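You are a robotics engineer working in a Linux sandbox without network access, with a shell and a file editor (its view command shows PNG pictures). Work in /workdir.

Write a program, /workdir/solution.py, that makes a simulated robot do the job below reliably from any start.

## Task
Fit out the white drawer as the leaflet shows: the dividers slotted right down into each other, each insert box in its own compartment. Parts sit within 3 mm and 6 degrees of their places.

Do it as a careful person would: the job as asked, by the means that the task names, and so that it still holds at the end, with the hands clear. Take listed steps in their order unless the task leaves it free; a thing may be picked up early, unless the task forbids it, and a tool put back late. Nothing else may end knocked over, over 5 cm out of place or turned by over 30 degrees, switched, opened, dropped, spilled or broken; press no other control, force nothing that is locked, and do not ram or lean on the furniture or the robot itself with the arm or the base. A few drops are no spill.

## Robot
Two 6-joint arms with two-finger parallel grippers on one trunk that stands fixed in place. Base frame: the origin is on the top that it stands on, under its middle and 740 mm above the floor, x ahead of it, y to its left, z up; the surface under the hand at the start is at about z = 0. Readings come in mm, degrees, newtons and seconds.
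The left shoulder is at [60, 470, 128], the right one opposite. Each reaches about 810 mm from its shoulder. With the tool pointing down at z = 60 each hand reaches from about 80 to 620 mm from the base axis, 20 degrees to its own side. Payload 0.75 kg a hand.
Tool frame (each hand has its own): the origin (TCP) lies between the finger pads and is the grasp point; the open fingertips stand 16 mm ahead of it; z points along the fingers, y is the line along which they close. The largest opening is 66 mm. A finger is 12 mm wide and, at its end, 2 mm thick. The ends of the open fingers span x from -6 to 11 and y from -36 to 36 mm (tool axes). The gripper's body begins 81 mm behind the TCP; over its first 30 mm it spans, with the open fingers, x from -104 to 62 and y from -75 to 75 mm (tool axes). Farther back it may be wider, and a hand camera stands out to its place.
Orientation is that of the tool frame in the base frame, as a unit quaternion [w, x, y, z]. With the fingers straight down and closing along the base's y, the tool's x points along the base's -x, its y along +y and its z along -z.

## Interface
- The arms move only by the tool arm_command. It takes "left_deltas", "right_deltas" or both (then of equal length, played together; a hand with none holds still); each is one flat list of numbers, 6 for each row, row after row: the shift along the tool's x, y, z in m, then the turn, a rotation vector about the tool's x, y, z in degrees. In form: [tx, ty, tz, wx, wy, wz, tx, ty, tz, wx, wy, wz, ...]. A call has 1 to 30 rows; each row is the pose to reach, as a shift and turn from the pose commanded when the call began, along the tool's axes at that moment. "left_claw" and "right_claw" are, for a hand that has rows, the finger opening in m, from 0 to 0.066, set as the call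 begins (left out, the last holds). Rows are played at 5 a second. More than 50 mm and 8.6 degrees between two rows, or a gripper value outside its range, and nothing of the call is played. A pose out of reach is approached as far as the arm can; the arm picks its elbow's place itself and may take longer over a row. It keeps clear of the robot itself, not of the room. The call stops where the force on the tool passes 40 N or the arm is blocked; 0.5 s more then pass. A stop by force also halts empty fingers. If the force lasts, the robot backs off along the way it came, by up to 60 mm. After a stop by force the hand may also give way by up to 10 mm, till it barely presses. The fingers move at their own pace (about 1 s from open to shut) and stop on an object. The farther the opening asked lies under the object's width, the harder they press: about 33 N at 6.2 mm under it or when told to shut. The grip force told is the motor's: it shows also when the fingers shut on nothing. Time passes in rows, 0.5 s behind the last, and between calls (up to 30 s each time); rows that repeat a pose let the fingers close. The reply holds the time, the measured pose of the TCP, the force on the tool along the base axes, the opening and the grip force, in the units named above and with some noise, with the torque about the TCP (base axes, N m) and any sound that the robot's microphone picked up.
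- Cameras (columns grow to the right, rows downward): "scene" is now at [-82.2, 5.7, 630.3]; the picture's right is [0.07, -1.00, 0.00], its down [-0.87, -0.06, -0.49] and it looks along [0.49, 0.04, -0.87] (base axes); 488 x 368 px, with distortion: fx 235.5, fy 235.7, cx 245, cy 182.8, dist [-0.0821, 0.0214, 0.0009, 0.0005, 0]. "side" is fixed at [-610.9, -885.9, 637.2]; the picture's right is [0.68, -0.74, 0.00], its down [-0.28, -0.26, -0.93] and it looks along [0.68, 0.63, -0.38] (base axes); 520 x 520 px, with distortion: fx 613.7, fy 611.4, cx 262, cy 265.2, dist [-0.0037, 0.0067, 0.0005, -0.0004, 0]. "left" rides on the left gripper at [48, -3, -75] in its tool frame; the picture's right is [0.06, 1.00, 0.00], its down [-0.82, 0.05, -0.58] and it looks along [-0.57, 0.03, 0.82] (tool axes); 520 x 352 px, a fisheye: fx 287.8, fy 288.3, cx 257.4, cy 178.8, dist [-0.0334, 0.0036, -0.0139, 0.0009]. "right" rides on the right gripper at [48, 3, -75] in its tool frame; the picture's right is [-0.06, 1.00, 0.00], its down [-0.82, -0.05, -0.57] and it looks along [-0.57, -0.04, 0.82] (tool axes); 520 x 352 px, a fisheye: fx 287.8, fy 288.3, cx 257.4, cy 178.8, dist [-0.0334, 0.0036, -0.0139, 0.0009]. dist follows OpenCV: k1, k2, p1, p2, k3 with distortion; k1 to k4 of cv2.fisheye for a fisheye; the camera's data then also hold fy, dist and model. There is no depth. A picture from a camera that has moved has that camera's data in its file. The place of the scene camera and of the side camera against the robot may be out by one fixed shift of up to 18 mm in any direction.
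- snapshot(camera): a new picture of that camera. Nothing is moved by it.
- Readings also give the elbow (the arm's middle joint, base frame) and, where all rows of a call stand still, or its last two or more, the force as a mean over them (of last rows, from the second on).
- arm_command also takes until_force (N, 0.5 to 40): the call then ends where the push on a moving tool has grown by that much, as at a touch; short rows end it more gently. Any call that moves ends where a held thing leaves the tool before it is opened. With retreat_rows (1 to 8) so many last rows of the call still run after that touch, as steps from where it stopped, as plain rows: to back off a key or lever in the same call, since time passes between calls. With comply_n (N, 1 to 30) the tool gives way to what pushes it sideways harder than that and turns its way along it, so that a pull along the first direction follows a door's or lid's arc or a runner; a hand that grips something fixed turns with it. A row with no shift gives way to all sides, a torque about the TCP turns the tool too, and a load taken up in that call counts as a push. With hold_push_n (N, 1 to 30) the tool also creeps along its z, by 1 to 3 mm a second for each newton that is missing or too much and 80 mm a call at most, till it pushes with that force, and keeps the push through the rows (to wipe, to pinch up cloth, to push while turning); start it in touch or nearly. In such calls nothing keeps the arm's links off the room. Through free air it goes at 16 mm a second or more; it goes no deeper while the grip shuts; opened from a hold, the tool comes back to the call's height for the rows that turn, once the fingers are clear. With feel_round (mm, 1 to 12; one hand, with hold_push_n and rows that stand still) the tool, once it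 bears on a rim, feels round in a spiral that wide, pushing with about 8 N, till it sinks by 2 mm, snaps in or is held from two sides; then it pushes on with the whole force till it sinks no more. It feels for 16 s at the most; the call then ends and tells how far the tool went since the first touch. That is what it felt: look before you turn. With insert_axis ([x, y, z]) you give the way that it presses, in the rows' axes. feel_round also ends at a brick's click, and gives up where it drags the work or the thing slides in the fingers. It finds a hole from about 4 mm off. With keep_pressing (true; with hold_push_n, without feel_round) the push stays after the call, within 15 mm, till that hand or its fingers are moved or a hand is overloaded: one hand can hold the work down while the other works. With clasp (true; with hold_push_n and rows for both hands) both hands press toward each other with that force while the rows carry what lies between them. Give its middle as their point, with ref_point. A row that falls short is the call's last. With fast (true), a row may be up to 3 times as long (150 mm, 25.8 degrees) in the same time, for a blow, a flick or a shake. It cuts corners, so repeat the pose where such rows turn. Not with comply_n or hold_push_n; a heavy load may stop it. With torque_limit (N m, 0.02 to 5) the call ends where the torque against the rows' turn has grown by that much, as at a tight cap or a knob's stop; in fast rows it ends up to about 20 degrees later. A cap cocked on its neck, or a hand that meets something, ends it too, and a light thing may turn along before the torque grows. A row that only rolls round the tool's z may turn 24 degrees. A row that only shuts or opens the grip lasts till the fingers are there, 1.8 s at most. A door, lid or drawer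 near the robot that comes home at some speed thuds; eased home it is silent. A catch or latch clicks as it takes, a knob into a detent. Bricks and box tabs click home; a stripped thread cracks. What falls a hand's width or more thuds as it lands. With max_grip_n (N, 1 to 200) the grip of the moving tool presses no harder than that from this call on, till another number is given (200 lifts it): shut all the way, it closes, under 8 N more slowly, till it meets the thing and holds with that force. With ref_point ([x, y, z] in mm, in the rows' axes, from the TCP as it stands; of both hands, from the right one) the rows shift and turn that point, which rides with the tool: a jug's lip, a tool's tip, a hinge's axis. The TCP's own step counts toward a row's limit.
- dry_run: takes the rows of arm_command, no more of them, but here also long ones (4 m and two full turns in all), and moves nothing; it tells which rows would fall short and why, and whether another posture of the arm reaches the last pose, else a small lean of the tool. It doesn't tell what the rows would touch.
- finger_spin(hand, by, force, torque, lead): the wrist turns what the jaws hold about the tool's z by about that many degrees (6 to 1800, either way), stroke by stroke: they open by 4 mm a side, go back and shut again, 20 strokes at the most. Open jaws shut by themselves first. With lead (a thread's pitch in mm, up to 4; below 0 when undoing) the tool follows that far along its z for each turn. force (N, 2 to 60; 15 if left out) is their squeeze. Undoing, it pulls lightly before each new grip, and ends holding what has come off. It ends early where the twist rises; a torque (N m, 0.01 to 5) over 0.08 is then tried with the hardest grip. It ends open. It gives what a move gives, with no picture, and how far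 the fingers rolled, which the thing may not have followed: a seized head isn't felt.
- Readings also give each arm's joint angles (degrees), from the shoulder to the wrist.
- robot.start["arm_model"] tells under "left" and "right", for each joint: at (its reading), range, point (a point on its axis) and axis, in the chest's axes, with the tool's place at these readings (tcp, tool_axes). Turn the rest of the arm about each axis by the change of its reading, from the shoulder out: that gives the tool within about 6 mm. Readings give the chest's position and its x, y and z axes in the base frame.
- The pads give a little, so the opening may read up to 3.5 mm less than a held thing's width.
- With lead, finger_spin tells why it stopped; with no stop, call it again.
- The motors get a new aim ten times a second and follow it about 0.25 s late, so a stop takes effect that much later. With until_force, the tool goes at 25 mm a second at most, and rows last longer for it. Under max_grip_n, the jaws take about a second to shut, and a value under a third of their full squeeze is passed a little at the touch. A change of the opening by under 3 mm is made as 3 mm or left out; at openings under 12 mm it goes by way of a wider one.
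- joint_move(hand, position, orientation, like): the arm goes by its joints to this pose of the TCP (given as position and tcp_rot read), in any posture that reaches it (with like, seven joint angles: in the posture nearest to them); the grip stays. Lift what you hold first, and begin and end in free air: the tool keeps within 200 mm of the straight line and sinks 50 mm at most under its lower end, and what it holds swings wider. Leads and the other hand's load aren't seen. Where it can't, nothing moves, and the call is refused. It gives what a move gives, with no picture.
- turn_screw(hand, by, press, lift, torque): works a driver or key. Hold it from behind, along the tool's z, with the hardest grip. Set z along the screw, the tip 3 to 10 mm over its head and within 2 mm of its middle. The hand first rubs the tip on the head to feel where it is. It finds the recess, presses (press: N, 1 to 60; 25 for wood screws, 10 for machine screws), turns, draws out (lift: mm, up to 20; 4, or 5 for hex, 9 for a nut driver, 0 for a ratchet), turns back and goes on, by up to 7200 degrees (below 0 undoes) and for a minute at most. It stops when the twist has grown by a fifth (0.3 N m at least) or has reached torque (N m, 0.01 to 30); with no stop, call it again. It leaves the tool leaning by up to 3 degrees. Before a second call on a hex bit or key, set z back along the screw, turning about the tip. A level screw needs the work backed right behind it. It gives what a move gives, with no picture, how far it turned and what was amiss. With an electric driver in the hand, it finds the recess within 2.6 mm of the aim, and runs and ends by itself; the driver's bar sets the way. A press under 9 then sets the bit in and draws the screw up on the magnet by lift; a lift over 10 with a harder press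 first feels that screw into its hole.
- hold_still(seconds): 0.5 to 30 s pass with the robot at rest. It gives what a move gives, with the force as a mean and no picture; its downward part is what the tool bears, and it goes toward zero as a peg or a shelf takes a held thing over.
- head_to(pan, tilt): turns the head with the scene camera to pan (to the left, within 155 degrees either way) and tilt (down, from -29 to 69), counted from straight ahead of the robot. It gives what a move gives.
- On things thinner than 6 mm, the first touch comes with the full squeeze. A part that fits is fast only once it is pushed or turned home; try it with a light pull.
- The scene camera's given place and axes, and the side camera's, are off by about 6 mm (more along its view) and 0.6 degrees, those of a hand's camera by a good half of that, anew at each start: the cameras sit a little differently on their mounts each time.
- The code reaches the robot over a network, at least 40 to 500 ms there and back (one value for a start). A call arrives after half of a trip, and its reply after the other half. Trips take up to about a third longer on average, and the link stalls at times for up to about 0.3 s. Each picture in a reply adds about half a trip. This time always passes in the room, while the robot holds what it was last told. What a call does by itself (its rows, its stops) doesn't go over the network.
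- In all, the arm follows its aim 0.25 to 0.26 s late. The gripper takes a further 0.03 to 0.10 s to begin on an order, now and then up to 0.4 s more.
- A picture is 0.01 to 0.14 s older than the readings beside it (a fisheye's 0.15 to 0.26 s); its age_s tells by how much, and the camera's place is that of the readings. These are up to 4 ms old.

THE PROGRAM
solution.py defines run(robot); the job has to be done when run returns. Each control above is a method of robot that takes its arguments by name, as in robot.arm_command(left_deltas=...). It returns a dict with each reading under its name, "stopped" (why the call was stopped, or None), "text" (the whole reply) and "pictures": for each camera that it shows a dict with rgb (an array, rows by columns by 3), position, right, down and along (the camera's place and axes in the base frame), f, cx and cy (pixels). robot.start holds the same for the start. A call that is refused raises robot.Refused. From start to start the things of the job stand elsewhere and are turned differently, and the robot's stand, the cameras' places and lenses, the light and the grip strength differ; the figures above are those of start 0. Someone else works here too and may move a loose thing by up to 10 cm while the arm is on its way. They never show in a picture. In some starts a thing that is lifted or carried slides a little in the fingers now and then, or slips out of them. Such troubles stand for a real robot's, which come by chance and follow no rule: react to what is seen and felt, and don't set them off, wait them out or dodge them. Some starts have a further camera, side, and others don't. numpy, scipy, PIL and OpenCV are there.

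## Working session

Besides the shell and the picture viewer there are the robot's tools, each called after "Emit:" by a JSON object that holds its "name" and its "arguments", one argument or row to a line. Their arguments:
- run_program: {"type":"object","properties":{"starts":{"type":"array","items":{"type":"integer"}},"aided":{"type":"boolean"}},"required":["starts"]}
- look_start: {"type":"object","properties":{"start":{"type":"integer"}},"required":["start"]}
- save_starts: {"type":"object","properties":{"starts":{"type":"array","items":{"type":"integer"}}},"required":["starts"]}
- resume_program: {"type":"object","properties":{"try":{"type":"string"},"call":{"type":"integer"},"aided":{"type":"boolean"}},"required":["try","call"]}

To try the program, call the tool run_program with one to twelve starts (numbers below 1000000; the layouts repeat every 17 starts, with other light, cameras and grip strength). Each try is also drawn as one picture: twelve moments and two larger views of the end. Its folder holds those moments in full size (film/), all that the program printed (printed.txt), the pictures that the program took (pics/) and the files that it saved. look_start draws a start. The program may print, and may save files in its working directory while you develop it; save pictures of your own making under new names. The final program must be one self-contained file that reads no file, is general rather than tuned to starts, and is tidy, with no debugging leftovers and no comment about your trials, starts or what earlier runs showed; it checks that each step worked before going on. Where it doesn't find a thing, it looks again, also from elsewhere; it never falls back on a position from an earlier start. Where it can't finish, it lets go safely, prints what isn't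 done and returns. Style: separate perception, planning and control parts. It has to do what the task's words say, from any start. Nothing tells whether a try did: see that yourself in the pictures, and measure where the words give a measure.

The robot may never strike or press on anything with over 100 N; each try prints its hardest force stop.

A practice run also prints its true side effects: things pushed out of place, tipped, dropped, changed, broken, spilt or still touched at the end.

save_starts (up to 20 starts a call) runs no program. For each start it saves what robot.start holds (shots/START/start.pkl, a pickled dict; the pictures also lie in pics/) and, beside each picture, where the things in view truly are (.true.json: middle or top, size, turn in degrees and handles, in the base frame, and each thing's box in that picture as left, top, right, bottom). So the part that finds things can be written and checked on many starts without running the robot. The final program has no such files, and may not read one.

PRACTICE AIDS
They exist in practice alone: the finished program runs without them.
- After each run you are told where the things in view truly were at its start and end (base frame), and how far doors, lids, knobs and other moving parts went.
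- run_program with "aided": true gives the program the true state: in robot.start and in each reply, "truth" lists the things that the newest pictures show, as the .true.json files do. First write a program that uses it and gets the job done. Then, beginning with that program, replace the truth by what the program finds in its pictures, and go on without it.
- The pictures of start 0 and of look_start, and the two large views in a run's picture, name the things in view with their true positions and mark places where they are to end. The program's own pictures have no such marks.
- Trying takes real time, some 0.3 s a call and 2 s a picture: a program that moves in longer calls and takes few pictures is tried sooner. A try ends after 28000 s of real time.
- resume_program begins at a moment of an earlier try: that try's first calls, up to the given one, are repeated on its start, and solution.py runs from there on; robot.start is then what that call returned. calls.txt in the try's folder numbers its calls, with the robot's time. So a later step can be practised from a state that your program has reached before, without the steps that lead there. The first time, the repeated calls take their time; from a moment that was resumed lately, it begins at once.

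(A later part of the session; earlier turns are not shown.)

```bash
cd /workdir && cat src/j_job.py
```

```text
# ======================================================================
# Control: the robot as a whole
# ======================================================================

class Worker:
    """Both arms and the cameras."""

    SECTORS = [(330, 0), (250, 280), (250, -280), (450, 300), (450, -300)]

    def __init__(self, robot):
        self.robot, self.world = robot, World(robot.start)
        self.arms = {name: Arm(robot, self.world, name) for name in HANDS}

    def other(self, arm):
        return self.arms[HANDS[1 - HANDS.index(arm.name)]]

    def picture(self, camera):
        return Picture(self.robot.snapshot(camera=camera)["pictures"][camera])

    def view(self, camera):
        return self.world.view(camera, self.picture(camera))

    def look(self, cameras, focus):
        world, views = self.world, [self.view(camera) for camera in cameras]
        seen = world.track(views, focus)
        if world.realign(views[0], focus):
            raise Trouble(f"the {focus.title} lies otherwise than it seemed")
        if not seen:
            world.miss(focus)
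            raise Trouble(f"the {focus.title} is not seen where it should be")

    def park(self, arm):
        if np.abs(arm.hand.joints - parking(arm.hand)).max() > 0.15:
            arm.travel(parking(arm.hand))

    def park_both(self):
        for arm in sorted(self.arms.values(), key=lambda arm: route(self.world, arm.hand, parking(arm.hand)) is None):
            self.park(arm)

    def go(self, arm, tools, claw=None):
        """Takes an arm to the first of some tool poses, and the other arm out of the way of them all."""
        postures = [arm.reach(tool) for tool in tools]
        busy = np.vstack([group for joints in postures for group in arm_balls(arm.hand.chain, joints, WIDEST)])
        crowded = distance_between(busy, np.vstack(self.world.balls(self.other(arm).hand))) < 50
        if crowded or route(self.world, arm.hand, postures[0]) is None:
            self.park(self.other(arm))
        arm.travel(postures[0], claw)
        return busy

    def calibrate(self, arm):
        """Finds how a hand's camera sits, from its fingers at several openings and before two backgrounds."""
        def shot(opening):
            arm.grip(opening)
            return self.picture(arm.name), arm.hand.opening

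        shots = [shot(50), shot(12)]
        self.park(arm)
        shots += [shot(28), shot(WIDEST)]
        if not self.world.mount_camera(arm.hand, shots):
            raise Trouble(f"the {arm.name} camera does not show its fingers")

    def look_over(self, place, along=X):
        """The view of a place on the table from the nearer hand's camera, or None; the hand gets its bearings from it."""
        world, arm = self.world, self.arms["left" if place[1] > 0 else "right"]
        self.park(self.other(arm))
        lookout = plan_lookout(world, arm.hand, (*place[:2], 30), along, np.vstack(world.balls(self.other(arm).hand)))
        if lookout is None:
            return None
        arm.travel(lookout, claw=None if world.riders(arm.hand) else WIDEST)
        view = self.view(arm.name)
        landmarks = [thing for thing in world.things if thing.parent is None]
        landmarks.sort(key=lambda thing: np.linalg.norm(thing.middle[:2] - place[:2]) + 150 * (thing.kind in PARTS))
        any(world.track([view], landmark) for landmark in landmarks[:3])
        return view

    def close_views(self, places):
        """Views of the given places, each from two sides, and then of the whole table."""
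        for place, along in [*itertools.product(filter(in_reach, places), (X, Y)), *itertools.product(self.SECTORS, [X])]:
            view = self.look_over(place, along)
            if view:
                yield view

    def survey(self):
        """Finds all things and the plan: in the overview where it can, else from close by."""
        world = self.world
        self.park_both()
        overview, first_time = self.view("scene"), not world.things
        world.take_stock(overview)
        for thing in world.wanted():
            if first_time or thing.kind not in PARTS:
                world.search([overview], thing)
        for thing in world.wanted():
            places = [world.guess(overview, thing), thing.middle] if thing.kind in PARTS else []
            any(world.search([view, overview], thing, fallen=thing.kind in PARTS) for view in self.close_views(places))
        if world.leaflet in world.things and not world.read_leaflet(overview):
            any(map(world.read_leaflet, self.close_views([apply(world.leaflet.world, PLAN_CENTRE - 60 * Y)])))
        if world.drawer in world.missing or world.plan is None:
            raise Trouble("the drawer or the leaflet's plan is not found")

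    def recover(self):
        """After a trouble: finds out what the hands still hold, and draws them out of tight places."""
        world = self.world
        for arm in sorted(self.arms.values(), key=lambda arm: len(world.riders(arm.hand))):
            hand = arm.hand
            world.belief.loosen(hand, world.JOINT_DRIFT)
            for part in world.riders(hand):
                if not Handling(self, hand, part, inverse(part.local)).pinch():
                    world.lose(part)
            if not world.riders(hand):
                arm.grip(min(hand.opening + LET_GO_ROOM, WIDEST), max_grip_n=200)
            for _ in range(3):
                if clearance(world, hand, hand.joints) < 20:
                    arm.glide((above if world.riders(hand) else backed)(hand.world, 30), pace=7, free=False)

    def put_down(self):
        """Sets whatever the hands hold down on the table."""
        for hand in self.world.hands.values():
            for part in self.world.riders(hand):
                Handling(self, hand, part, inverse(part.local)).put_down()


# ======================================================================
# Control: handling and fitting one part
# ======================================================================

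class Handling:
    """One hand with one part."""

    def __init__(self, worker, hand, part, grip):
        self.worker, self.world, self.arm = worker, worker.world, worker.arms[hand.name]
        self.hand, self.part, self.grip = hand, part, grip
        self.eyes = [hand.name]

    def watch(self, touched=False):
        """Sees how the part lies in the fingers."""
        self.world.shake(self.part, *((0.5, 3.0) if touched else (0.2, 0.4)))
        if touched:
            self.world.shake(self.world.drawer, 0.7, 0.3)
            self.world.belief.loosen(self.hand, self.world.JOINT_DRIFT * 0.3)
        self.worker.look(self.eyes, self.part)
        note('  at' if hasattr(self, 'seat') else '  held', *([np.array(self.heights()), offset(pose(), self.spot) * _D6] if hasattr(self, 'seat') else []), 'F', self.hand.force, 'grip', offset(self.grip @ FINGERTIPS, inverse(self.part.local) @ FINGERTIPS) * _D6)

    def pinch(self):
        """Shuts the fingers and tells whether the part is between them."""
        self.arm.grip(0, max_grip_n=16 if self.part.kind in BOXES else 200)
        note('  width', self.hand.opening)
        return abs(self.hand.opening + 1.5 - thickness(self.part, self.grip)) < 3

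    def take(self):
        """Takes the part from where it stands, or from the other hand, into free air."""
        arm, hand, part, grip, source = self.arm, self.hand, self.part, self.grip, self.part.parent
        if source is hand:
            return self.watch()
        opening, tools = opening_for(part, grip, TAKE_ROOM), [backed(part.world @ grip, away) for away in (85, 0)]
        if isinstance(source, Hand):
            arm.travel(arm.reach(tools[0]), opening)
        else:
            self.worker.go(arm, tools, opening)
        self.worker.look(self.eyes, part)
        for away in (34, 0):
            for _ in range(3):
                arm.glide(backed(part.world @ grip, away))
                self.worker.look(self.eyes, part)
                miss = offset(backed(part.world @ grip, away) @ FINGERTIPS, hand.world @ FINGERTIPS)
                note('  approach', away, miss * _D6)
                if np.all(np.abs(miss) < spread(np.add((2.5, 1.3, 2), away / 15), 2)):
                    break
        if not self.pinch():
            raise Trouble(f"the fingers missed the {part.title}")
        part.attach(hand)
        tips = grip @ FINGERTIPS
        tips = nudge(tips, offset(tips, inverse(part.local) @ FINGERTIPS) * IN_GRIP)
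        part.local = FINGERTIPS @ inverse(tips)
        self.world.belief.reset(part, spread((1, 0.3, 1), (1.5, 2, 0.5)), tips)
        if isinstance(source, Hand):
            giver = self.worker.other(arm)
            giver.grip(min(source.opening + TAKE_ROOM, WIDEST), max_grip_n=200)
            giver.glide(backed(source.world, 80), pace=8, free=False)
        else:
            arm.glide(above(hand.world, 30), pace=6, free=False)
            arm.glide(above(hand.world, 65))
        return self.watch()

    def withdraw(self):
        self.arm.glide(backed(self.hand.world, 35), pace=7, free=False)
        self.arm.glide(backed(self.hand.world, 40))

    def put_down(self):
        tool = plan_rest(self.world, self.hand, self.part)
        note('=== REST', self.part.kind, self.hand.name)
        if tool is None:
            raise Trouble(f"there is no room to put the {self.part.title} down")
        self.worker.go(self.arm, [above(tool, 90), tool])
        self.arm.glide(tool, pace=6, free=False)
        self.arm.grip(WIDEST, max_grip_n=200)
        self.world.lose(self.part)
        self.withdraw()


class Fitting(Handling):
    """Brings one part to its seat in the drawer."""

    def __init__(self, worker, hand, part, grip, seat):
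        super().__init__(worker, hand, part, grip)
        self.seat = seat

    def run(self):
        note('=== FIT', self.part.kind, self.hand.name, 'grip', (self.grip @ FINGERTIPS)[:3, 3], 180 - tilt_of(self.grip), 'seat', self.seat[:2, 3], yaw_of(self.seat))
        self.take()
        self.bring()
        for _ in range(4):
            self.enter()
            if self.sink():
                return self.release()
            self.move(above(pose(), 62), pace=6)
            self.watch(touched=True)
        raise Trouble(f"the {self.part.title} does not go in")

    def tool(self, spot):
        """The tool pose that puts the held part at a spot, which is given from its seat."""
        return self.world.drawer.world @ self.seat @ spot @ inverse(self.part.local)

    @property
    def spot(self):
        return inverse(self.world.drawer.world @ self.seat) @ self.part.world

    def heights(self):
        """The lowest and the highest corner of the part's foot over its seat."""
        corners = self.part.shape.corners
        z = apply(self.spot, corners[corners[:, 2] == 0])[:, 2]
        return z.min(), z.max()

    def move(self, spot, pace):
        self.arm.glide(self.tool(spot), pace, free=False)

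    def bring(self):
        """Holds the part over its seat, with the other hand's camera looking on."""
        helper, drawer = self.worker.other(self.arm), self.world.drawer
        spots = [above(pose(), 80), pose(), *self.entry()[::4]]
        busy = self.worker.go(self.arm, [self.tool(spot) for spot in spots])
        self.watch()
        self.worker.look(self.eyes, drawer)
        lookout = plan_lookout(self.world, helper.hand, apply(drawer.world @ self.seat, 50 * Z), drawer.world[:3, 0], busy)
        note('  lookout', lookout)
        if lookout is not None:
            helper.travel(lookout, claw=WIDEST)
            self.worker.look([helper.name], drawer)
        self.eyes = [self.hand.name, "scene" if lookout is None else helper.name]
        self.watch(touched=True)
        self.part.fallen = False

    def line_up(self, spot, leeway):
        def miss():
            return np.linalg.norm(offset(spot, self.spot) / leeway)

        for patience in (1.6, 1.9, 2.2):
            for _ in range(3):
                if np.any(np.greater(gap(spot, self.spot), (4, 2))):
                    self.arm.glide(self.tool(spot), pace=5)
                else:
                    self.arm.inch(self.part.world, self.tool(spot) @ self.part.local, leeway)
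                note('   inch', offset(spot, self.spot) * _D6, miss())
                if miss() < 1.3:
                    break
            self.watch()
            if miss() < patience:
                break
        note('  lined up', offset(spot, self.spot) * _D6, miss())

    def enter(self):
        first, *rest = self.entry()
        self.line_up(first, self.leeway())
        self.arm.trace([self.tool(spot) for spot in rest], free=False)
        self.watch(touched=True)

    def release(self):
        """Lets go, draws back and sees where the part has come to rest."""
        part = self.part
        self.arm.grip(opening_for(part, self.grip, LET_GO_ROOM), max_grip_n=200)
        part.attach(self.world.drawer)
        part.local = self.seat @ on_table(*np.clip([*self.spot[:2, 3], yaw_of(self.spot)], -0.5, 0.5))
        self.world.belief.reset(part, spread(0.7, 0.7))
        self.withdraw()
        self.worker.look(self.eyes, part)
        note('  RELEASED', np.array(self.heights()), offset(pose(), self.spot) * _D6)


class BoxFitting(Fitting):
    def entry(self):
        return [above(pose(), height) for height in np.linspace(60, 40, 7)]

    def leeway(self):
        return spread((1.1, 1.1, 3), (2, 2, 1.5))

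    def sink(self):
        for _ in range(6):
            before = self.heights()[1]
            self.move(above(pose(), before - 6 if before > 43 else max(before - 22, 0)), pace=4)
            self.watch(touched=True)
            if self.heights()[1] < 4 or self.heights()[1] > before - 1:
                break
        return self.heights()[1] < 12


class DividerFitting(Fitting):
    def entry(self):
        """Leaning, the board sets its low edge on the slots' rims, slides till that catches, and stands up."""
        side = np.sign(apply(inverse(self.world.drawer.world @ self.seat), self.hand.chain.shoulder)[1])
        if self.part.kind == "long":
            keys = [(0, 0, 56, 12, 0), (0, 0, 45, 12, 6), (0, 5, 43, 12, 6), (0, 3.5, 40, 0, 8)]
        else:
            keys = [(-2, 0, 58, 12, 0), (-2, 0, 48, 12, 5), (1.5, 0, 46, 12, 4), (0, 0, 41, 12, 4), (0, 5.5, 39, 12, 6),
                    (0, 3.5, 37, 0, 8)]
        front = -np.sign(self.seat[1, 0])
        path = [keys[0]] + [key for a, b in zip(keys, keys[1:]) for key in np.linspace(a, b, b[-1] + 1)[1:]]
        return [pose((front * x, side * y, z)) @ turn(X, -side * lean) @ pose(-side * Y * BOARD / 2) for x, y, z, lean, _ in path]

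    def leeway(self):
        return spread((0.7, 0.9, 2), (2, 1.2, 0.3 if self.part.kind == "long" else 0.8))

    def sink(self):
        gates, stalls = (49, 0) if self.part.kind == "long" else (53, 49, 45, 22.5, 0), 0
        for _ in range(14):
            (low, high), level = self.heights(), self.spot[2, 3]
            if max(level, high - 1) < 1.5 + 0.7 * stalls:
                return True
            if stalls > 3 or high > 44 and high - low > 9:
                break
            gate = max(gate for gate in gates if gate < high + 1)
            if stalls:
                phases = np.linspace(0, 4 * np.pi, 21)[1:]
                size = 1 + 0.5 * stalls
                note('  wiggle', stalls)
                self.arm.trace([self.tool(pose((size * np.sin(a), 0.7 * size * np.sin(1.5 * a), level - 2 * stalls - a / 3))) for a in phases], free=False)
            else:
                self.move(above(pose(), max(level - 22, min(gate, level) - 5)), pace=3)
            self.watch(touched=True)
            stalls = stalls + 1 if self.heights()[1] > high - 1.5 or abs(self.heights()[1] - gate) < 1 else 0
        return False


# ======================================================================
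# The job
# ======================================================================

def fit_next(worker, kind, parts, seats):
    """Fits one of the parts of a step; one that is in a hand, or in the way, goes first."""
    world = worker.world
    held = [part for part in world.things if part not in world.standing()]
    if not set(held) <= set(parts):
        worker.put_down()
        raise Trouble("an earlier step has come undone")
    if len(parts) < len(seats):
        raise Trouble(f"a {title_of(kind)} is not found")
    parts = held or [part for part in parts if obstructs(world, part)] or parts
    transfer = plan_transfer(world, parts, seats)
    if transfer is None:
        handover = plan_handover(world, parts, seats)
        if handover is None:
            world.miss(parts[0])
            worker.put_down()
            raise Trouble(f"there is no way to take a {title_of(kind)} to its place")
        (giver, hold, meeting), transfer = handover
        note('=== HANDOVER', kind, giver.name, (hold @ FINGERTIPS)[:3, 3], hold[:3, 2])
        giving = Handling(worker, giver, transfer[1], hold)
        giving.take()
        worker.go(giving.arm, [meeting @ inverse(giving.part.local)])
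        giving.watch()
    (BoxFitting if kind in BOXES else DividerFitting)(worker, *transfer).run()


def work(worker):
    """Goes through the leaflet's steps, from wherever the job stands."""
    world = worker.world
    for arm in worker.arms.values():
        if arm.name not in world.cameras:
            worker.calibrate(arm)
    worker.survey()
    for side in (-1, 1):
        worker.look_over((world.drawer.middle[0], side * 120))
    for _ in range(len(world.of_kind(*PARTS)) + 2):
        if work_left(world):
            fit_next(worker, *work_left(world)[0])
    worker.survey()
    if work_left(world):
        raise Trouble("not every part sits right down")


def attempt(*steps):
    """Runs steps in turn and tells whether they all worked."""
    try:
        for step in steps:
            step()
    except Trouble as trouble:
        note('TROUBLE', trouble)
        print("Trouble:", trouble)
        return False
    return True


def run(robot):
    worker = Worker(robot)
    world = worker.world
    if attempt(lambda: work(worker)) or any(attempt(worker.recover, lambda: work(worker)) for _ in range(10)):
        print("The drawer is fitted out.")
        return
    any(attempt(worker.recover, worker.put_down, worker.park_both) for _ in range(3))
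    if world.drawer in world.missing or world.plan is None:
        print("Not done: the drawer or the leaflet's plan was not found.")
    else:
        print("Not done:", ", ".join(f"{len(seats)} x {title_of(kind)}" for kind, _, seats in work_left(world)))
```

```bash
cd /workdir && cat src/g_world.py src/h_plan.py
```

```text
# ======================================================================
# Perception: the picture of the world that the program keeps
# ======================================================================

IN_GRIP = np.array([1, 0.06, 1, 0.03, 1, 0.02])      # what may vary of a part between the fingers, in the tool's axes


class World:
    """The hands, the cameras and the things, with what is known of their places."""

    JOINT_DOUBT = np.radians([0.8, 0.8, 1.2, 3.0, 3.0, 3.0])
    JOINT_DRIFT = np.radians([0.25, 0.45, 0.45, 0.65, 0.65, 0.5])       # over a radian of travel
    SEEN, CLEARLY_SEEN = 0.55, 0.82       # shares of a thing's edges that have to be found

    def __init__(self, start):
        self.belief, self.things, self.hands, self.cameras = Belief(), [], {}, {}
        for name in HANDS:
            hand = self.hands[name] = Hand(name, Chain(start["arm_model"][name], np.round(start["chest position"])))
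            hand.read(start)
            self.belief.reset(hand, self.JOINT_DOUBT)
        self.drawer, self.leaflet = Frame(pose(), kind="drawer"), Frame(pose(), kind="leaflet")
        self.missing, self.missed, self.plan = [self.drawer, self.leaflet], set(), None
        for kind, slots in HOLDER_SLOTS.items():
            holder = Frame(pose(), kind=kind + " holder")
            self.missing += [holder] + [Frame(pose((0, y, HOLDER_FLOOR)), holder, kind) for y in slots]
        self.missing += [Frame(pose(), kind=kind) for kind in BOXES * 2]
        for thing in self.missing:
            self.belief.reset(thing, spread((1, 0.4, 0.05), (1, 0.05, 0.3)))

    def read(self, reply):
        for hand in self.hands.values():
            before = hand.motors
            hand.read(reply)
            travel = np.linalg.norm(hand.motors - before)
            self.belief.loosen(hand, self.JOINT_DRIFT * (0.03 + min(travel, 1.0)))

    def of_kind(self, *kinds):
        return [thing for thing in self.things if thing.kind in kinds]

    def riders(self, frame):
        return [thing for thing in self.things if thing.rides_on(frame)]

    def standing(self):
        return [thing for thing in self.things if not isinstance(thing.parent, Hand)]

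    def balls(self, hand):
        return arm_balls(hand.chain, hand.joints, hand.opening)

    def mount_camera(self, hand, shots):
        """Places a hand's camera from (picture, opening) pairs, the last of them taken just now."""
        given = inverse(hand.chain.forward(hand.motors)) @ shots[-1][0].given
        mount, support = fit_mount(given, shots)
        note('mount', support)
        if support > 0.4:
            self.cameras[hand.name] = Frame(mount, hand)
        return hand.name in self.cameras

    def view(self, name, picture):
        if name not in self.cameras:
            self.cameras[name] = Frame(picture.given)
            self.belief.reset(self.cameras[name], spread(10, 0.6))
        view = View(picture, self.cameras[name])
        for hand in self.hands.values():
            own = hand.name == name
            view.hidden |= finger_mask(view, hand.world, hand.opening) if own else ball_mask(view, self.balls(hand))
        return view

    def blur(self, view, thing):
        """How many pixels a thing may be off in a view (one standard deviation)."""
        points = np.repeat(apply(thing.world, thing.shape.corners), 2, 0)
        _, _, gain = view.across(points, np.tile(view.camera.world[:3, :2].T, (8, 1)), thing.shape.grain)
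        frames = [frame for frame in self.belief.frames if thing.rides_on(frame) or view.camera.rides_on(frame)]
        J = np.hstack([view.slopes(frame, points, gain, [thing] * len(points)) for frame in frames])
        return np.sqrt(np.quantile(((J @ self.belief.doubt(*frames)) * J).sum(1), 0.75))

    def shake(self, thing, shift, degrees):
        """Allows for a thing having shifted and turned in the ways that its footing, or the grip, leaves open."""
        if isinstance(thing.parent, Hand):
            self.belief.loosen(thing, spread(shift, degrees) * IN_GRIP, inverse(thing.local) @ backed(FINGERTIPS, 5))
        else:
            stands = thing.parent is None and not thing.fallen
            self.belief.loosen(thing, spread(shift, degrees) * (STANDING if stands else 1))

    def track(self, views, focus):
        """Refines everything from new views, searching ever more widely for `focus`. Tells whether it is there."""
        tracked = [focus] + [thing for thing in self.standing() if thing not in (focus, self.leaflet)]
        for thing in tracked:
            if thing.parent is None:
                self.shake(thing, 0.15, 0.08)
        start, results = self.belief.save(), []
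        for surprise in (0, 1, 3):
            self.belief.restore(start)
            for thing in filter(focus.rides_on, self.things):
                loose = thing.kind in PARTS and thing.parent not in self.things
                self.shake(thing, *np.multiply(surprise, (4, 4) if loose else (1.5, 0.8)))
            for hand in self.hands.values():
                self.belief.loosen(hand, self.JOINT_DRIFT * surprise / 2)
            blur = max(self.blur(view, focus) for view in views)
            if blur > 7 or surprise > 1:
                fit = self.belief.fit(views, self.things, tracked, (14, 10, 4, 3), slide=44 + 8 * surprise)
            else:
                fit = self.belief.fit(views, self.things, tracked, (14, 7, 3, 3) if blur > 2 else (7, 3, 3))
            note_fit(fit, focus, blur)
            if fit.support(focus) > self.SEEN + 0.04 * surprise:
                results.append((fit.support(focus) + fit.support() - 0.03 * surprise, self.belief.save()))
            if min(fit.support(focus), fit.support()) > self.CLEARLY_SEEN:
                break
        self.belief.restore(max(results, key=lambda result: result[0])[1] if results else start)
        return bool(results)

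    def realign(self, view, part):
        """Sets a fallen divider right by its slots, and tells whether that was needed."""
        move = misplaced_slots(view, self.things, part) if part.fallen and part.kind in DIVIDERS else None
        if move is not None:
            part.local = part.local @ move
            self.belief.reset(part, spread(2, 2))
            self.track([view], part)
        return move is not None

    def lose(self, thing):
        lost = self.riders(thing)
        self.missing += lost
        self.things = [other for other in self.things if other not in lost]
        thing.attach(None)

    def miss(self, thing):
        """Gives up a standing thing that is not seen. Of a divider in its holder, the holder is doubted first."""
        if thing in self.standing():
            in_holder = thing.parent in self.of_kind(thing.kind + " holder")
            self.lose(thing.parent if in_holder and thing not in self.missed else thing)
            self.missed.add(thing)

    def take_stock(self, view):
        """Counts as missing whatever stood on the table and is no longer where it was."""
        loose = [thing for thing in self.things if thing.parent is None]
        for thing in loose:
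            self.shake(thing, 1.0, 0.4)
        if loose:
            fit = self.belief.fit([view], self.things, self.of_kind(*TURNS, *DIVIDERS), (5, 3, 3))
            note('stock', *['%s %.2f' % (thing.kind, fit.support(thing)) for thing in self.things])
            for thing in loose:
                if fit.support(*self.riders(thing)) < (self.SEEN if thing.kind in PARTS else self.CLEARLY_SEEN):
                    self.lose(thing)

    def wanted(self):
        """The missing things, but for those that ride on another."""
        return [thing for thing in self.missing if thing.parent is None]

    def seats(self, kind):
        """Where the parts of a kind belong, in the drawer's frame."""
        if kind in BOXES:
            return [pose((x, y, FLOOR)) for x, y in self.plan[kind]]
        return [pose((0, y, FLOOR)) for y in LONG_AT] if kind == "long" else [on_table(x, 0, 90, FLOOR) for x in SHORT_AT]

    def nests(self, part):
        """The free slots and seats that a part may have dropped into."""
        nests = [holder.world @ pose((0, y, HOLDER_FLOOR))
                 for holder in self.of_kind(part.kind + " holder") for y in HOLDER_SLOTS[part.kind]]
        nests += [drawer.world @ seat for drawer in self.of_kind("drawer") if self.plan for seat in self.seats(part.kind)]
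        return [nest for nest in nests if all(gap(nest, other.world)[0] > 15 for other in self.of_kind(part.kind))]

    def guess(self, view, part):
        """Where a view suggests that a missing part is."""
        return apply(Traces([view], self.things, part.kind).poses()[0], part.shape.extent.mean(0))

    def search(self, views, thing, fallen=False):
        """Looks for a missing thing, with what rides on it, and tells whether it is found."""
        group = [other for other in self.missing if other.rides_on(thing)]
        if thing is self.leaflet:
            found = find_leaflet(self.belief, views[0], thing)
        elif fallen:
            found = find_fallen(self.belief, views, self.things, thing, self.nests(thing))
        else:
            found = find_standing(self.belief, views, self.things, group)
        if found:
            self.belief.restore(found)
            self.things += group
            self.missing = [other for other in self.missing if other not in group]
            if thing is self.leaflet:
                thing.attach(self.cameras["scene"])       # it shares that camera's corrections
            if fallen:
                self._settle(views[0], thing)
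            note('! found' if fallen else 'found', thing.kind, thing.middle, yaw_of(thing.world), tilt_of(thing.world))
        return bool(found)

    def _settle(self, view, part):
        """Works out how, and in what, a part that has been found again rests."""
        part.local = above(part.local, max(0, -apply(part.local, part.shape.corners)[:, 2].min()))
        part.fallen = tilt_of(part.local) > 10
        self.realign(view, part)
        hosts = [thing for thing in self.of_kind("drawer", part.kind + " holder") if thing.contains(part.local[:3, 3])]
        part.attach(hosts[0] if hosts and not part.fallen else None)
        self.belief.reset(part, spread(2, 2))

    def read_leaflet(self, view):
        """Reads the plan, unless that is known; tells whether it is now."""
        if self.plan is None:
            self.lose(self.leaflet)
            if self.search([view], self.leaflet):
                self.plan = read_plan(view, self.things, self.leaflet)
        return self.plan is not None


# ======================================================================
# Planning: reach, clearance, grips, look-outs and routes
# ======================================================================

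DOWN = turn(Y, 180)                     # the tool, pointing down
LEAST_BEND = np.radians(20)             # of the elbow
WIDEST, TAKE_ROOM, LET_GO_ROOM = 66.0, 20.0, 12.0       # the fingers' opening, and what they leave round a part
MAST = np.vstack([beads((50, 0, 20), (50, 0, 60), 48, 2), beads((45, 0, 90), (-150, 0, 550), 24, 14)])


def posture(hand, tool, spare=0.0):
    """Joint angles for a tool pose, or None if that leaves less than `spare` degrees to a limit."""
    chain, joints = hand.chain, hand.chain.solve(tool)
    if joints is None or joints[2] - chain.crook < LEAST_BEND + np.radians(spare):
        return None
    room = (joints - hand.error - chain.limits.T) * [[1], [-1]]
    return joints if room.min() > np.radians(2 + spare) else None


def posture_near(hand, tool):
    """Like posture, but leans the tool as far as it takes to reach the point."""
    outward = unit((tool[:3, 3] - hand.chain.shoulder) * (1, 1, 0))
    for lean in sorted(range(-30, 41, 2), key=abs):
        joints = posture(hand, pose(tool[:3, 3], turn(np.cross(outward, Z), lean)[:3, :3] @ tool[:3, :3]))
        if joints is not None:
            return joints
    return None


def distance_to(things, balls):
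    """The least distance from spheres to things and to the table."""
    least = (balls[:, 2] - balls[:, 3]).min()
    for thing in things:
        centres = apply(inverse(thing.world), balls[:, :3])[:, None]
        outside = np.maximum(np.maximum(thing.shape.low - centres, centres - thing.shape.high), 0)
        least = min(least, (np.sqrt((outside ** 2).sum(-1).min(1)) - balls[:, 3]).min())
    return least


def distance_between(balls, others):
    return (cdist(balls[:, :3], others[:, :3]) - balls[:, 3:] - others[:, 3]).min()


def outline_balls(thing):
    """Points over a part, in its own frame."""
    low, high = thing.shape.extent
    points = list(itertools.product(*[np.linspace(a, b, int((b - a) / 25) + 2) for a, b in zip(low, high)]))
    return np.c_[points, np.zeros(len(points))]


def clearance(world, hand, joints):
    """How far an arm in a posture, with what it holds, stays from everything else."""
    held, T = world.riders(hand), hand.chain.forward(joints)
    other, = [arm for arm in world.hands.values() if arm is not hand]
    balls = np.vstack(arm_balls(hand.chain, joints, hand.opening)
                      + [moved_balls(T @ part.local, outline_balls(part)) for part in held])
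    return min(distance_to([thing for thing in world.things if thing not in held], balls),
               distance_between(balls, MAST), distance_between(balls, np.vstack(world.balls(other))) - 15)


def route(world, hand, goal, wanted=30.0):
    """Postures from where the arm is to the goal, with straight joint moves between them; None if there is no way."""
    start, dice = hand.joints, np.random.default_rng(0)
    ends = [(hand.chain.forward(q)[:3, 3], clearance(world, hand, q)) for q in (start, goal)]

    def free(a, b):
        steps = np.linspace(a, b, int(np.abs((b - a) * (1, 1, 1, 0.6, 0.6, 0.3)).max() / 0.05) + 3)[1:-1]
        for q in dice.permutation(steps):
            point = hand.chain.forward(q)[:3, 3]
            needed = min(wanted, *[room - 4 + 0.15 * np.linalg.norm(point - end) for end, room in ends])
            if clearance(world, hand, q) < needed:
                return False
        return True

    if free(start, goal):
        return [goal]
    for boldness in np.linspace(0.1, 1.0, 150):
        stops = np.linspace(start, goal, 2 + dice.integers(1, 3))[1:-1]
        stops = stops + boldness * dice.normal((0, -0.4, 0, 0, 0, 0), (0.5, 0.4, 0.4, 0, 0.2, 0.6), stops.shape)
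        stops = np.clip(stops, *(hand.chain.limits + (0.3, -0.3)).T)
        way = [start, *stops, goal]
        if all(clearance(world, hand, q) > wanted for q in stops) and all(map(free, way, way[1:])):
            return way[1:]
    return None


def resting(kind, roll):
    """The pose of a part that is rolled about its x axis and rests on the table, with its middle over the origin."""
    rolled = turn(X, roll) @ pose(-SHAPES[kind].extent.mean(0))
    return above(rolled, -apply(rolled, SHAPES[kind].corners)[:, 2].min())


def grips(kind, rolls=(0,)):
    """Tool poses on a part, from above as it stands or lies rolled over, each with what speaks against it."""
    for roll in rolls:
        lies = roll % 180 != 0
        if kind in BOXES:
            spots, leans, height = [0.0], range(-30, 31, 10), BOX - 20 if lies else BOX_HEIGHT - 13
            ways = [twin @ inverse(resting(kind, roll)) @ turn(Z, yaw)
                    for twin in twins(kind, pose()) for yaw in ((90, 270) if lies else [0])]
        else:
            spots = (-81.0, -27.0, 27.0, 81.0) if kind == "long" else (-52.0, 0.0, 52.0)
            leans, height = (range(-20, 21, 10), 0.0) if lies else (range(-40, 41, 5), 23.0)
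            ways = [inverse(resting(kind, roll)) @ turn(Z, yaw) for yaw in (0, 180)]
        for way, spot, lean in itertools.product(ways, spots, leans):
            grip = way @ pose((spot, 0, height)) @ DOWN @ turn(Y, lean) @ inverse(FINGERTIPS)
            yield grip, (spot / 45) ** 2 + spot / 200 + (lean / 15) ** 2 + (roll != 0)


def thickness(part, grip):
    """The part's size between the fingers."""
    return np.ptp(part.shape.extent, axis=0)[np.abs(grip[:3, 1]).argmax()]


def opening_for(part, grip, room):
    return min(thickness(part, grip) + room, WIDEST)


def strain(hand, tool, away, opening, things):
    """What speaks against working at a tool pose and leaving it for the pose `away`; infinite if it can't be done."""
    low, high = posture(hand, tool, 5), posture(hand, away, 5)
    if low is None or high is None:
        return np.inf
    balls = np.vstack(arm_balls(hand.chain, low, opening))
    room = min(distance_to(things, balls), distance_between(balls, MAST))
    stretch = np.degrees(min(low[2], high[2]) - hand.chain.crook)
    return np.inf if room < 1.5 else 3 / room + (25 / stretch) ** 2 + (low[5] / 3) ** 2


def twins(kind, place):
    """The poses in which a part looks the same."""
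    return [place @ turn(Z, yaw) for yaw in range(0, 360, 90 if kind in BOXES else 180)]


def easiest_first(options):
    return sorted((option for option in options if option[0] < np.inf), key=lambda option: option[0])


def holds(world, part, rolls=(0,)):
    """(cost, hand, grip) for each way to get hold of a part."""
    if isinstance(part.parent, Hand):
        return [(0.0, part.parent, inverse(part.local))]
    others, options = [thing for thing in world.things if thing is not part], []
    for hand, (grip, cost) in itertools.product(world.hands.values(), grips(part.kind, rolls)):
        tool = backed(part.world @ grip, 5)
        if tool[2, 2] < -0.5:
            options.append((cost + strain(hand, tool, above(tool, 20), opening_for(part, grip, TAKE_ROOM), others), hand, grip))
    return easiest_first(options)


def placings(world, hand, part, grip, seat):
    """(cost, the part's pose in the drawer) for each way to put a held part in a seat."""
    others, options = [thing for thing in world.things if thing is not part], []
    for twin in twins(part.kind, seat):
        tool = above(world.drawer.world @ twin @ grip, 8 if part.kind in BOXES else 0)
        options.append((strain(hand, tool, above(tool, 60), opening_for(part, grip, LET_GO_ROOM), others), twin))
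    return easiest_first(options)


def plan_transfer(world, parts, seats):
    """The easiest (hand, part, grip, seat) of the best way to share the parts out among the seats, or None."""
    best = {}
    for i, part in enumerate(parts):
        for (take, hand, grip), (j, seat) in itertools.product(holds(world, part), enumerate(seats)):
            record = best.get((i, j), [np.inf])[0]
            for put, twin in placings(world, hand, part, grip, seat)[:1] if take < record else ():
                if take + put < record:
                    best[i, j] = take + put, hand, part, grip, twin
    pairings = [[best[pair] for pair in enumerate(order) if pair in best]
                for order in itertools.permutations(range(max(len(parts), len(seats))))]
    transfers = min(pairings, key=lambda pairing: (-len(pairing), sum(transfer[0] for transfer in pairing)))
    return easiest_first(transfers)[0][1:] if transfers else None


def plan_meeting(world, part, giver, hold, taker, grip):
    """A pose in the air at which two hands can both hold a part, or None."""
    ours = moved_balls(hold, np.vstack(gripper_balls(opening_for(part, hold, TAKE_ROOM))))
    theirs = np.vstack(gripper_balls(opening_for(part, grip, TAKE_ROOM)))
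    if min(distance_between(ours, moved_balls(backed(grip, away), theirs)) for away in (0, 30, 60)) < 8:
        return None
    down, across = unit(hold[:3, 2] + grip[:3, 2]), unit(hold[:3, 2] - grip[:3, 2]) * np.sign(taker.chain.shoulder[1])
    level = pose(rotation=np.array([np.cross(down, across), across, -down])) @ pose(-part.shape.extent.mean(0))
    others, options = [thing for thing in world.things if thing is not part], []
    for x, y, yaw in itertools.product((240, 300, 360), (-50, 0, 50), (-30, 0, 30)):
        meeting = on_table(x, y, yaw, 170) @ level
        tools = [(giver, meeting @ hold), (taker, meeting @ grip)]
        cost = sum(strain(hand, tool, backed(tool, 85), WIDEST, others) for hand, tool in tools)
        if cost < np.inf and distance_to(others, moved_balls(meeting, outline_balls(part))) > 30:
            options.append((cost + abs(yaw) / 100 + abs(y) / 500, meeting))
    return easiest_first(options)[0][1] if options else None


def plan_handover(world, parts, seats):
    """For a part that no hand can fit alone: (giver, hold, meeting) and (taker, part, grip, seat), or None."""
    options = []
    for part, taker in itertools.product(parts, world.hands.values()):
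        gives = [option for option in holds(world, part, (0, 90, 180, 270)) if option[1] is not taker]
        for (grip, cost), seat in itertools.product(grips(part.kind), seats if gives else ()):
            for (put, twin), (take, giver, hold) in itertools.product(placings(world, taker, part, grip, seat)[:1], gives):
                if -0.3 < hold[:3, 2] @ grip[:3, 2] < 0.8:
                    options.append((take + cost + put, part, giver, hold, taker, grip, twin))
    for _, part, giver, hold, taker, grip, twin in easiest_first(options):
        meeting = plan_meeting(world, part, giver, hold, taker, grip)
        if meeting is not None:
            return (giver, hold, meeting), (taker, part, grip, twin)
    return None


def plan_rest(world, hand, part):
    """A tool pose that sets a held part down on a free piece of the table, or None."""
    grip, others, options = inverse(part.local), [thing for thing in world.things if thing is not part], []
    stance = min((resting(part.kind, roll) @ twin for roll in (0, 90, 180) for twin in twins(part.kind, pose())),
                 key=lambda stance: (stance @ grip)[2, 2])
    for x, y, yaw in itertools.product(range(150, 500, 50), range(-400, 401, 50), range(0, 360, 45)):
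        place = on_table(x, y, yaw) @ stance
        tool = above(place @ grip, 8)
        if posture(hand, tool) is not None and distance_to(others, moved_balls(above(place, 25), outline_balls(part))) > 24:
            options.append((strain(hand, tool, above(tool, 90), WIDEST, others), place @ grip))
    return next((tool for _, tool in easiest_first(options)), None)


def plan_lookout(world, hand, target, along, busy):
    """A posture from which a hand's camera sees a point well, looking a little aslant of the direction `along`.

    The other arm takes up the spheres `busy`.
    """
    mount, options = world.cameras[hand.name].local, []
    for bearing, height, reach in itertools.product(range(0, 360, 15), (30, 42, 54), (220, 260, 300, 360)):
        camera = pose(target) @ turn(Z, bearing) @ turn(X, 90 + height) @ pose(-Z * reach) @ turn(X, -3)
        joints = posture(hand, camera @ inverse(mount), 8)
        if joints is not None and distance_to([world.leaflet], beads(camera[:3, 3], target, 10, 12)[:-2]) > 0:
            aslant = np.degrees(np.arccos(min(abs(unit(camera[:2, 2]) @ along[:2]), 1)))
            options.append((reach + 1.5 * abs(aslant - 28) + abs(height - 42), joints))
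    for _, joints in easiest_first(options):
        balls = np.vstack(arm_balls(hand.chain, joints, WIDEST))
        if distance_between(balls, np.vstack([busy, MAST])) > 45 and distance_to(world.standing(), balls) > 35:
            return joints
    return None


def parking(hand):
    side = np.sign(hand.chain.shoulder[1])
    return hand.chain.solve(on_table(250, side * 400, -side * 20, 260) @ DOWN)


def sits(world, part, seat):
    """Whether a part is right down in a seat; the walls round it then leave it less play than the task allows."""
    spot = inverse(world.drawer.world @ seat) @ part.world
    shift, angle = min((gap(twin, spot) for twin in twins(part.kind, pose())), key=lambda miss: miss[1])
    return not isinstance(part.parent, Hand) and spot[2, 3] < 2.4 and shift < 8 and angle < 5


def obstructs(world, part):
    """Whether a loose part lies in or over the drawer."""
    points = apply(inverse(world.drawer.world) @ part.world, outline_balls(part)[:, :3])
    return (np.abs(points[:, :2]) < (HALF_LENGTH + GROOVE_DEPTH, HALF_WIDTH)).all(1).any()


def work_left(world):
    """(kind, loose parts, empty seats) for each step of the leaflet that is not done yet."""
    steps = []
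    for kind in PARTS:
        parts, seats = world.of_kind(kind), world.seats(kind)
        loose = [part for part in parts if not any(sits(world, part, seat) for seat in seats)]
        empty = [seat for seat in seats if not any(sits(world, part, seat) for part in parts)]
        steps += [(kind, loose, empty)] * bool(empty)
    return steps
```

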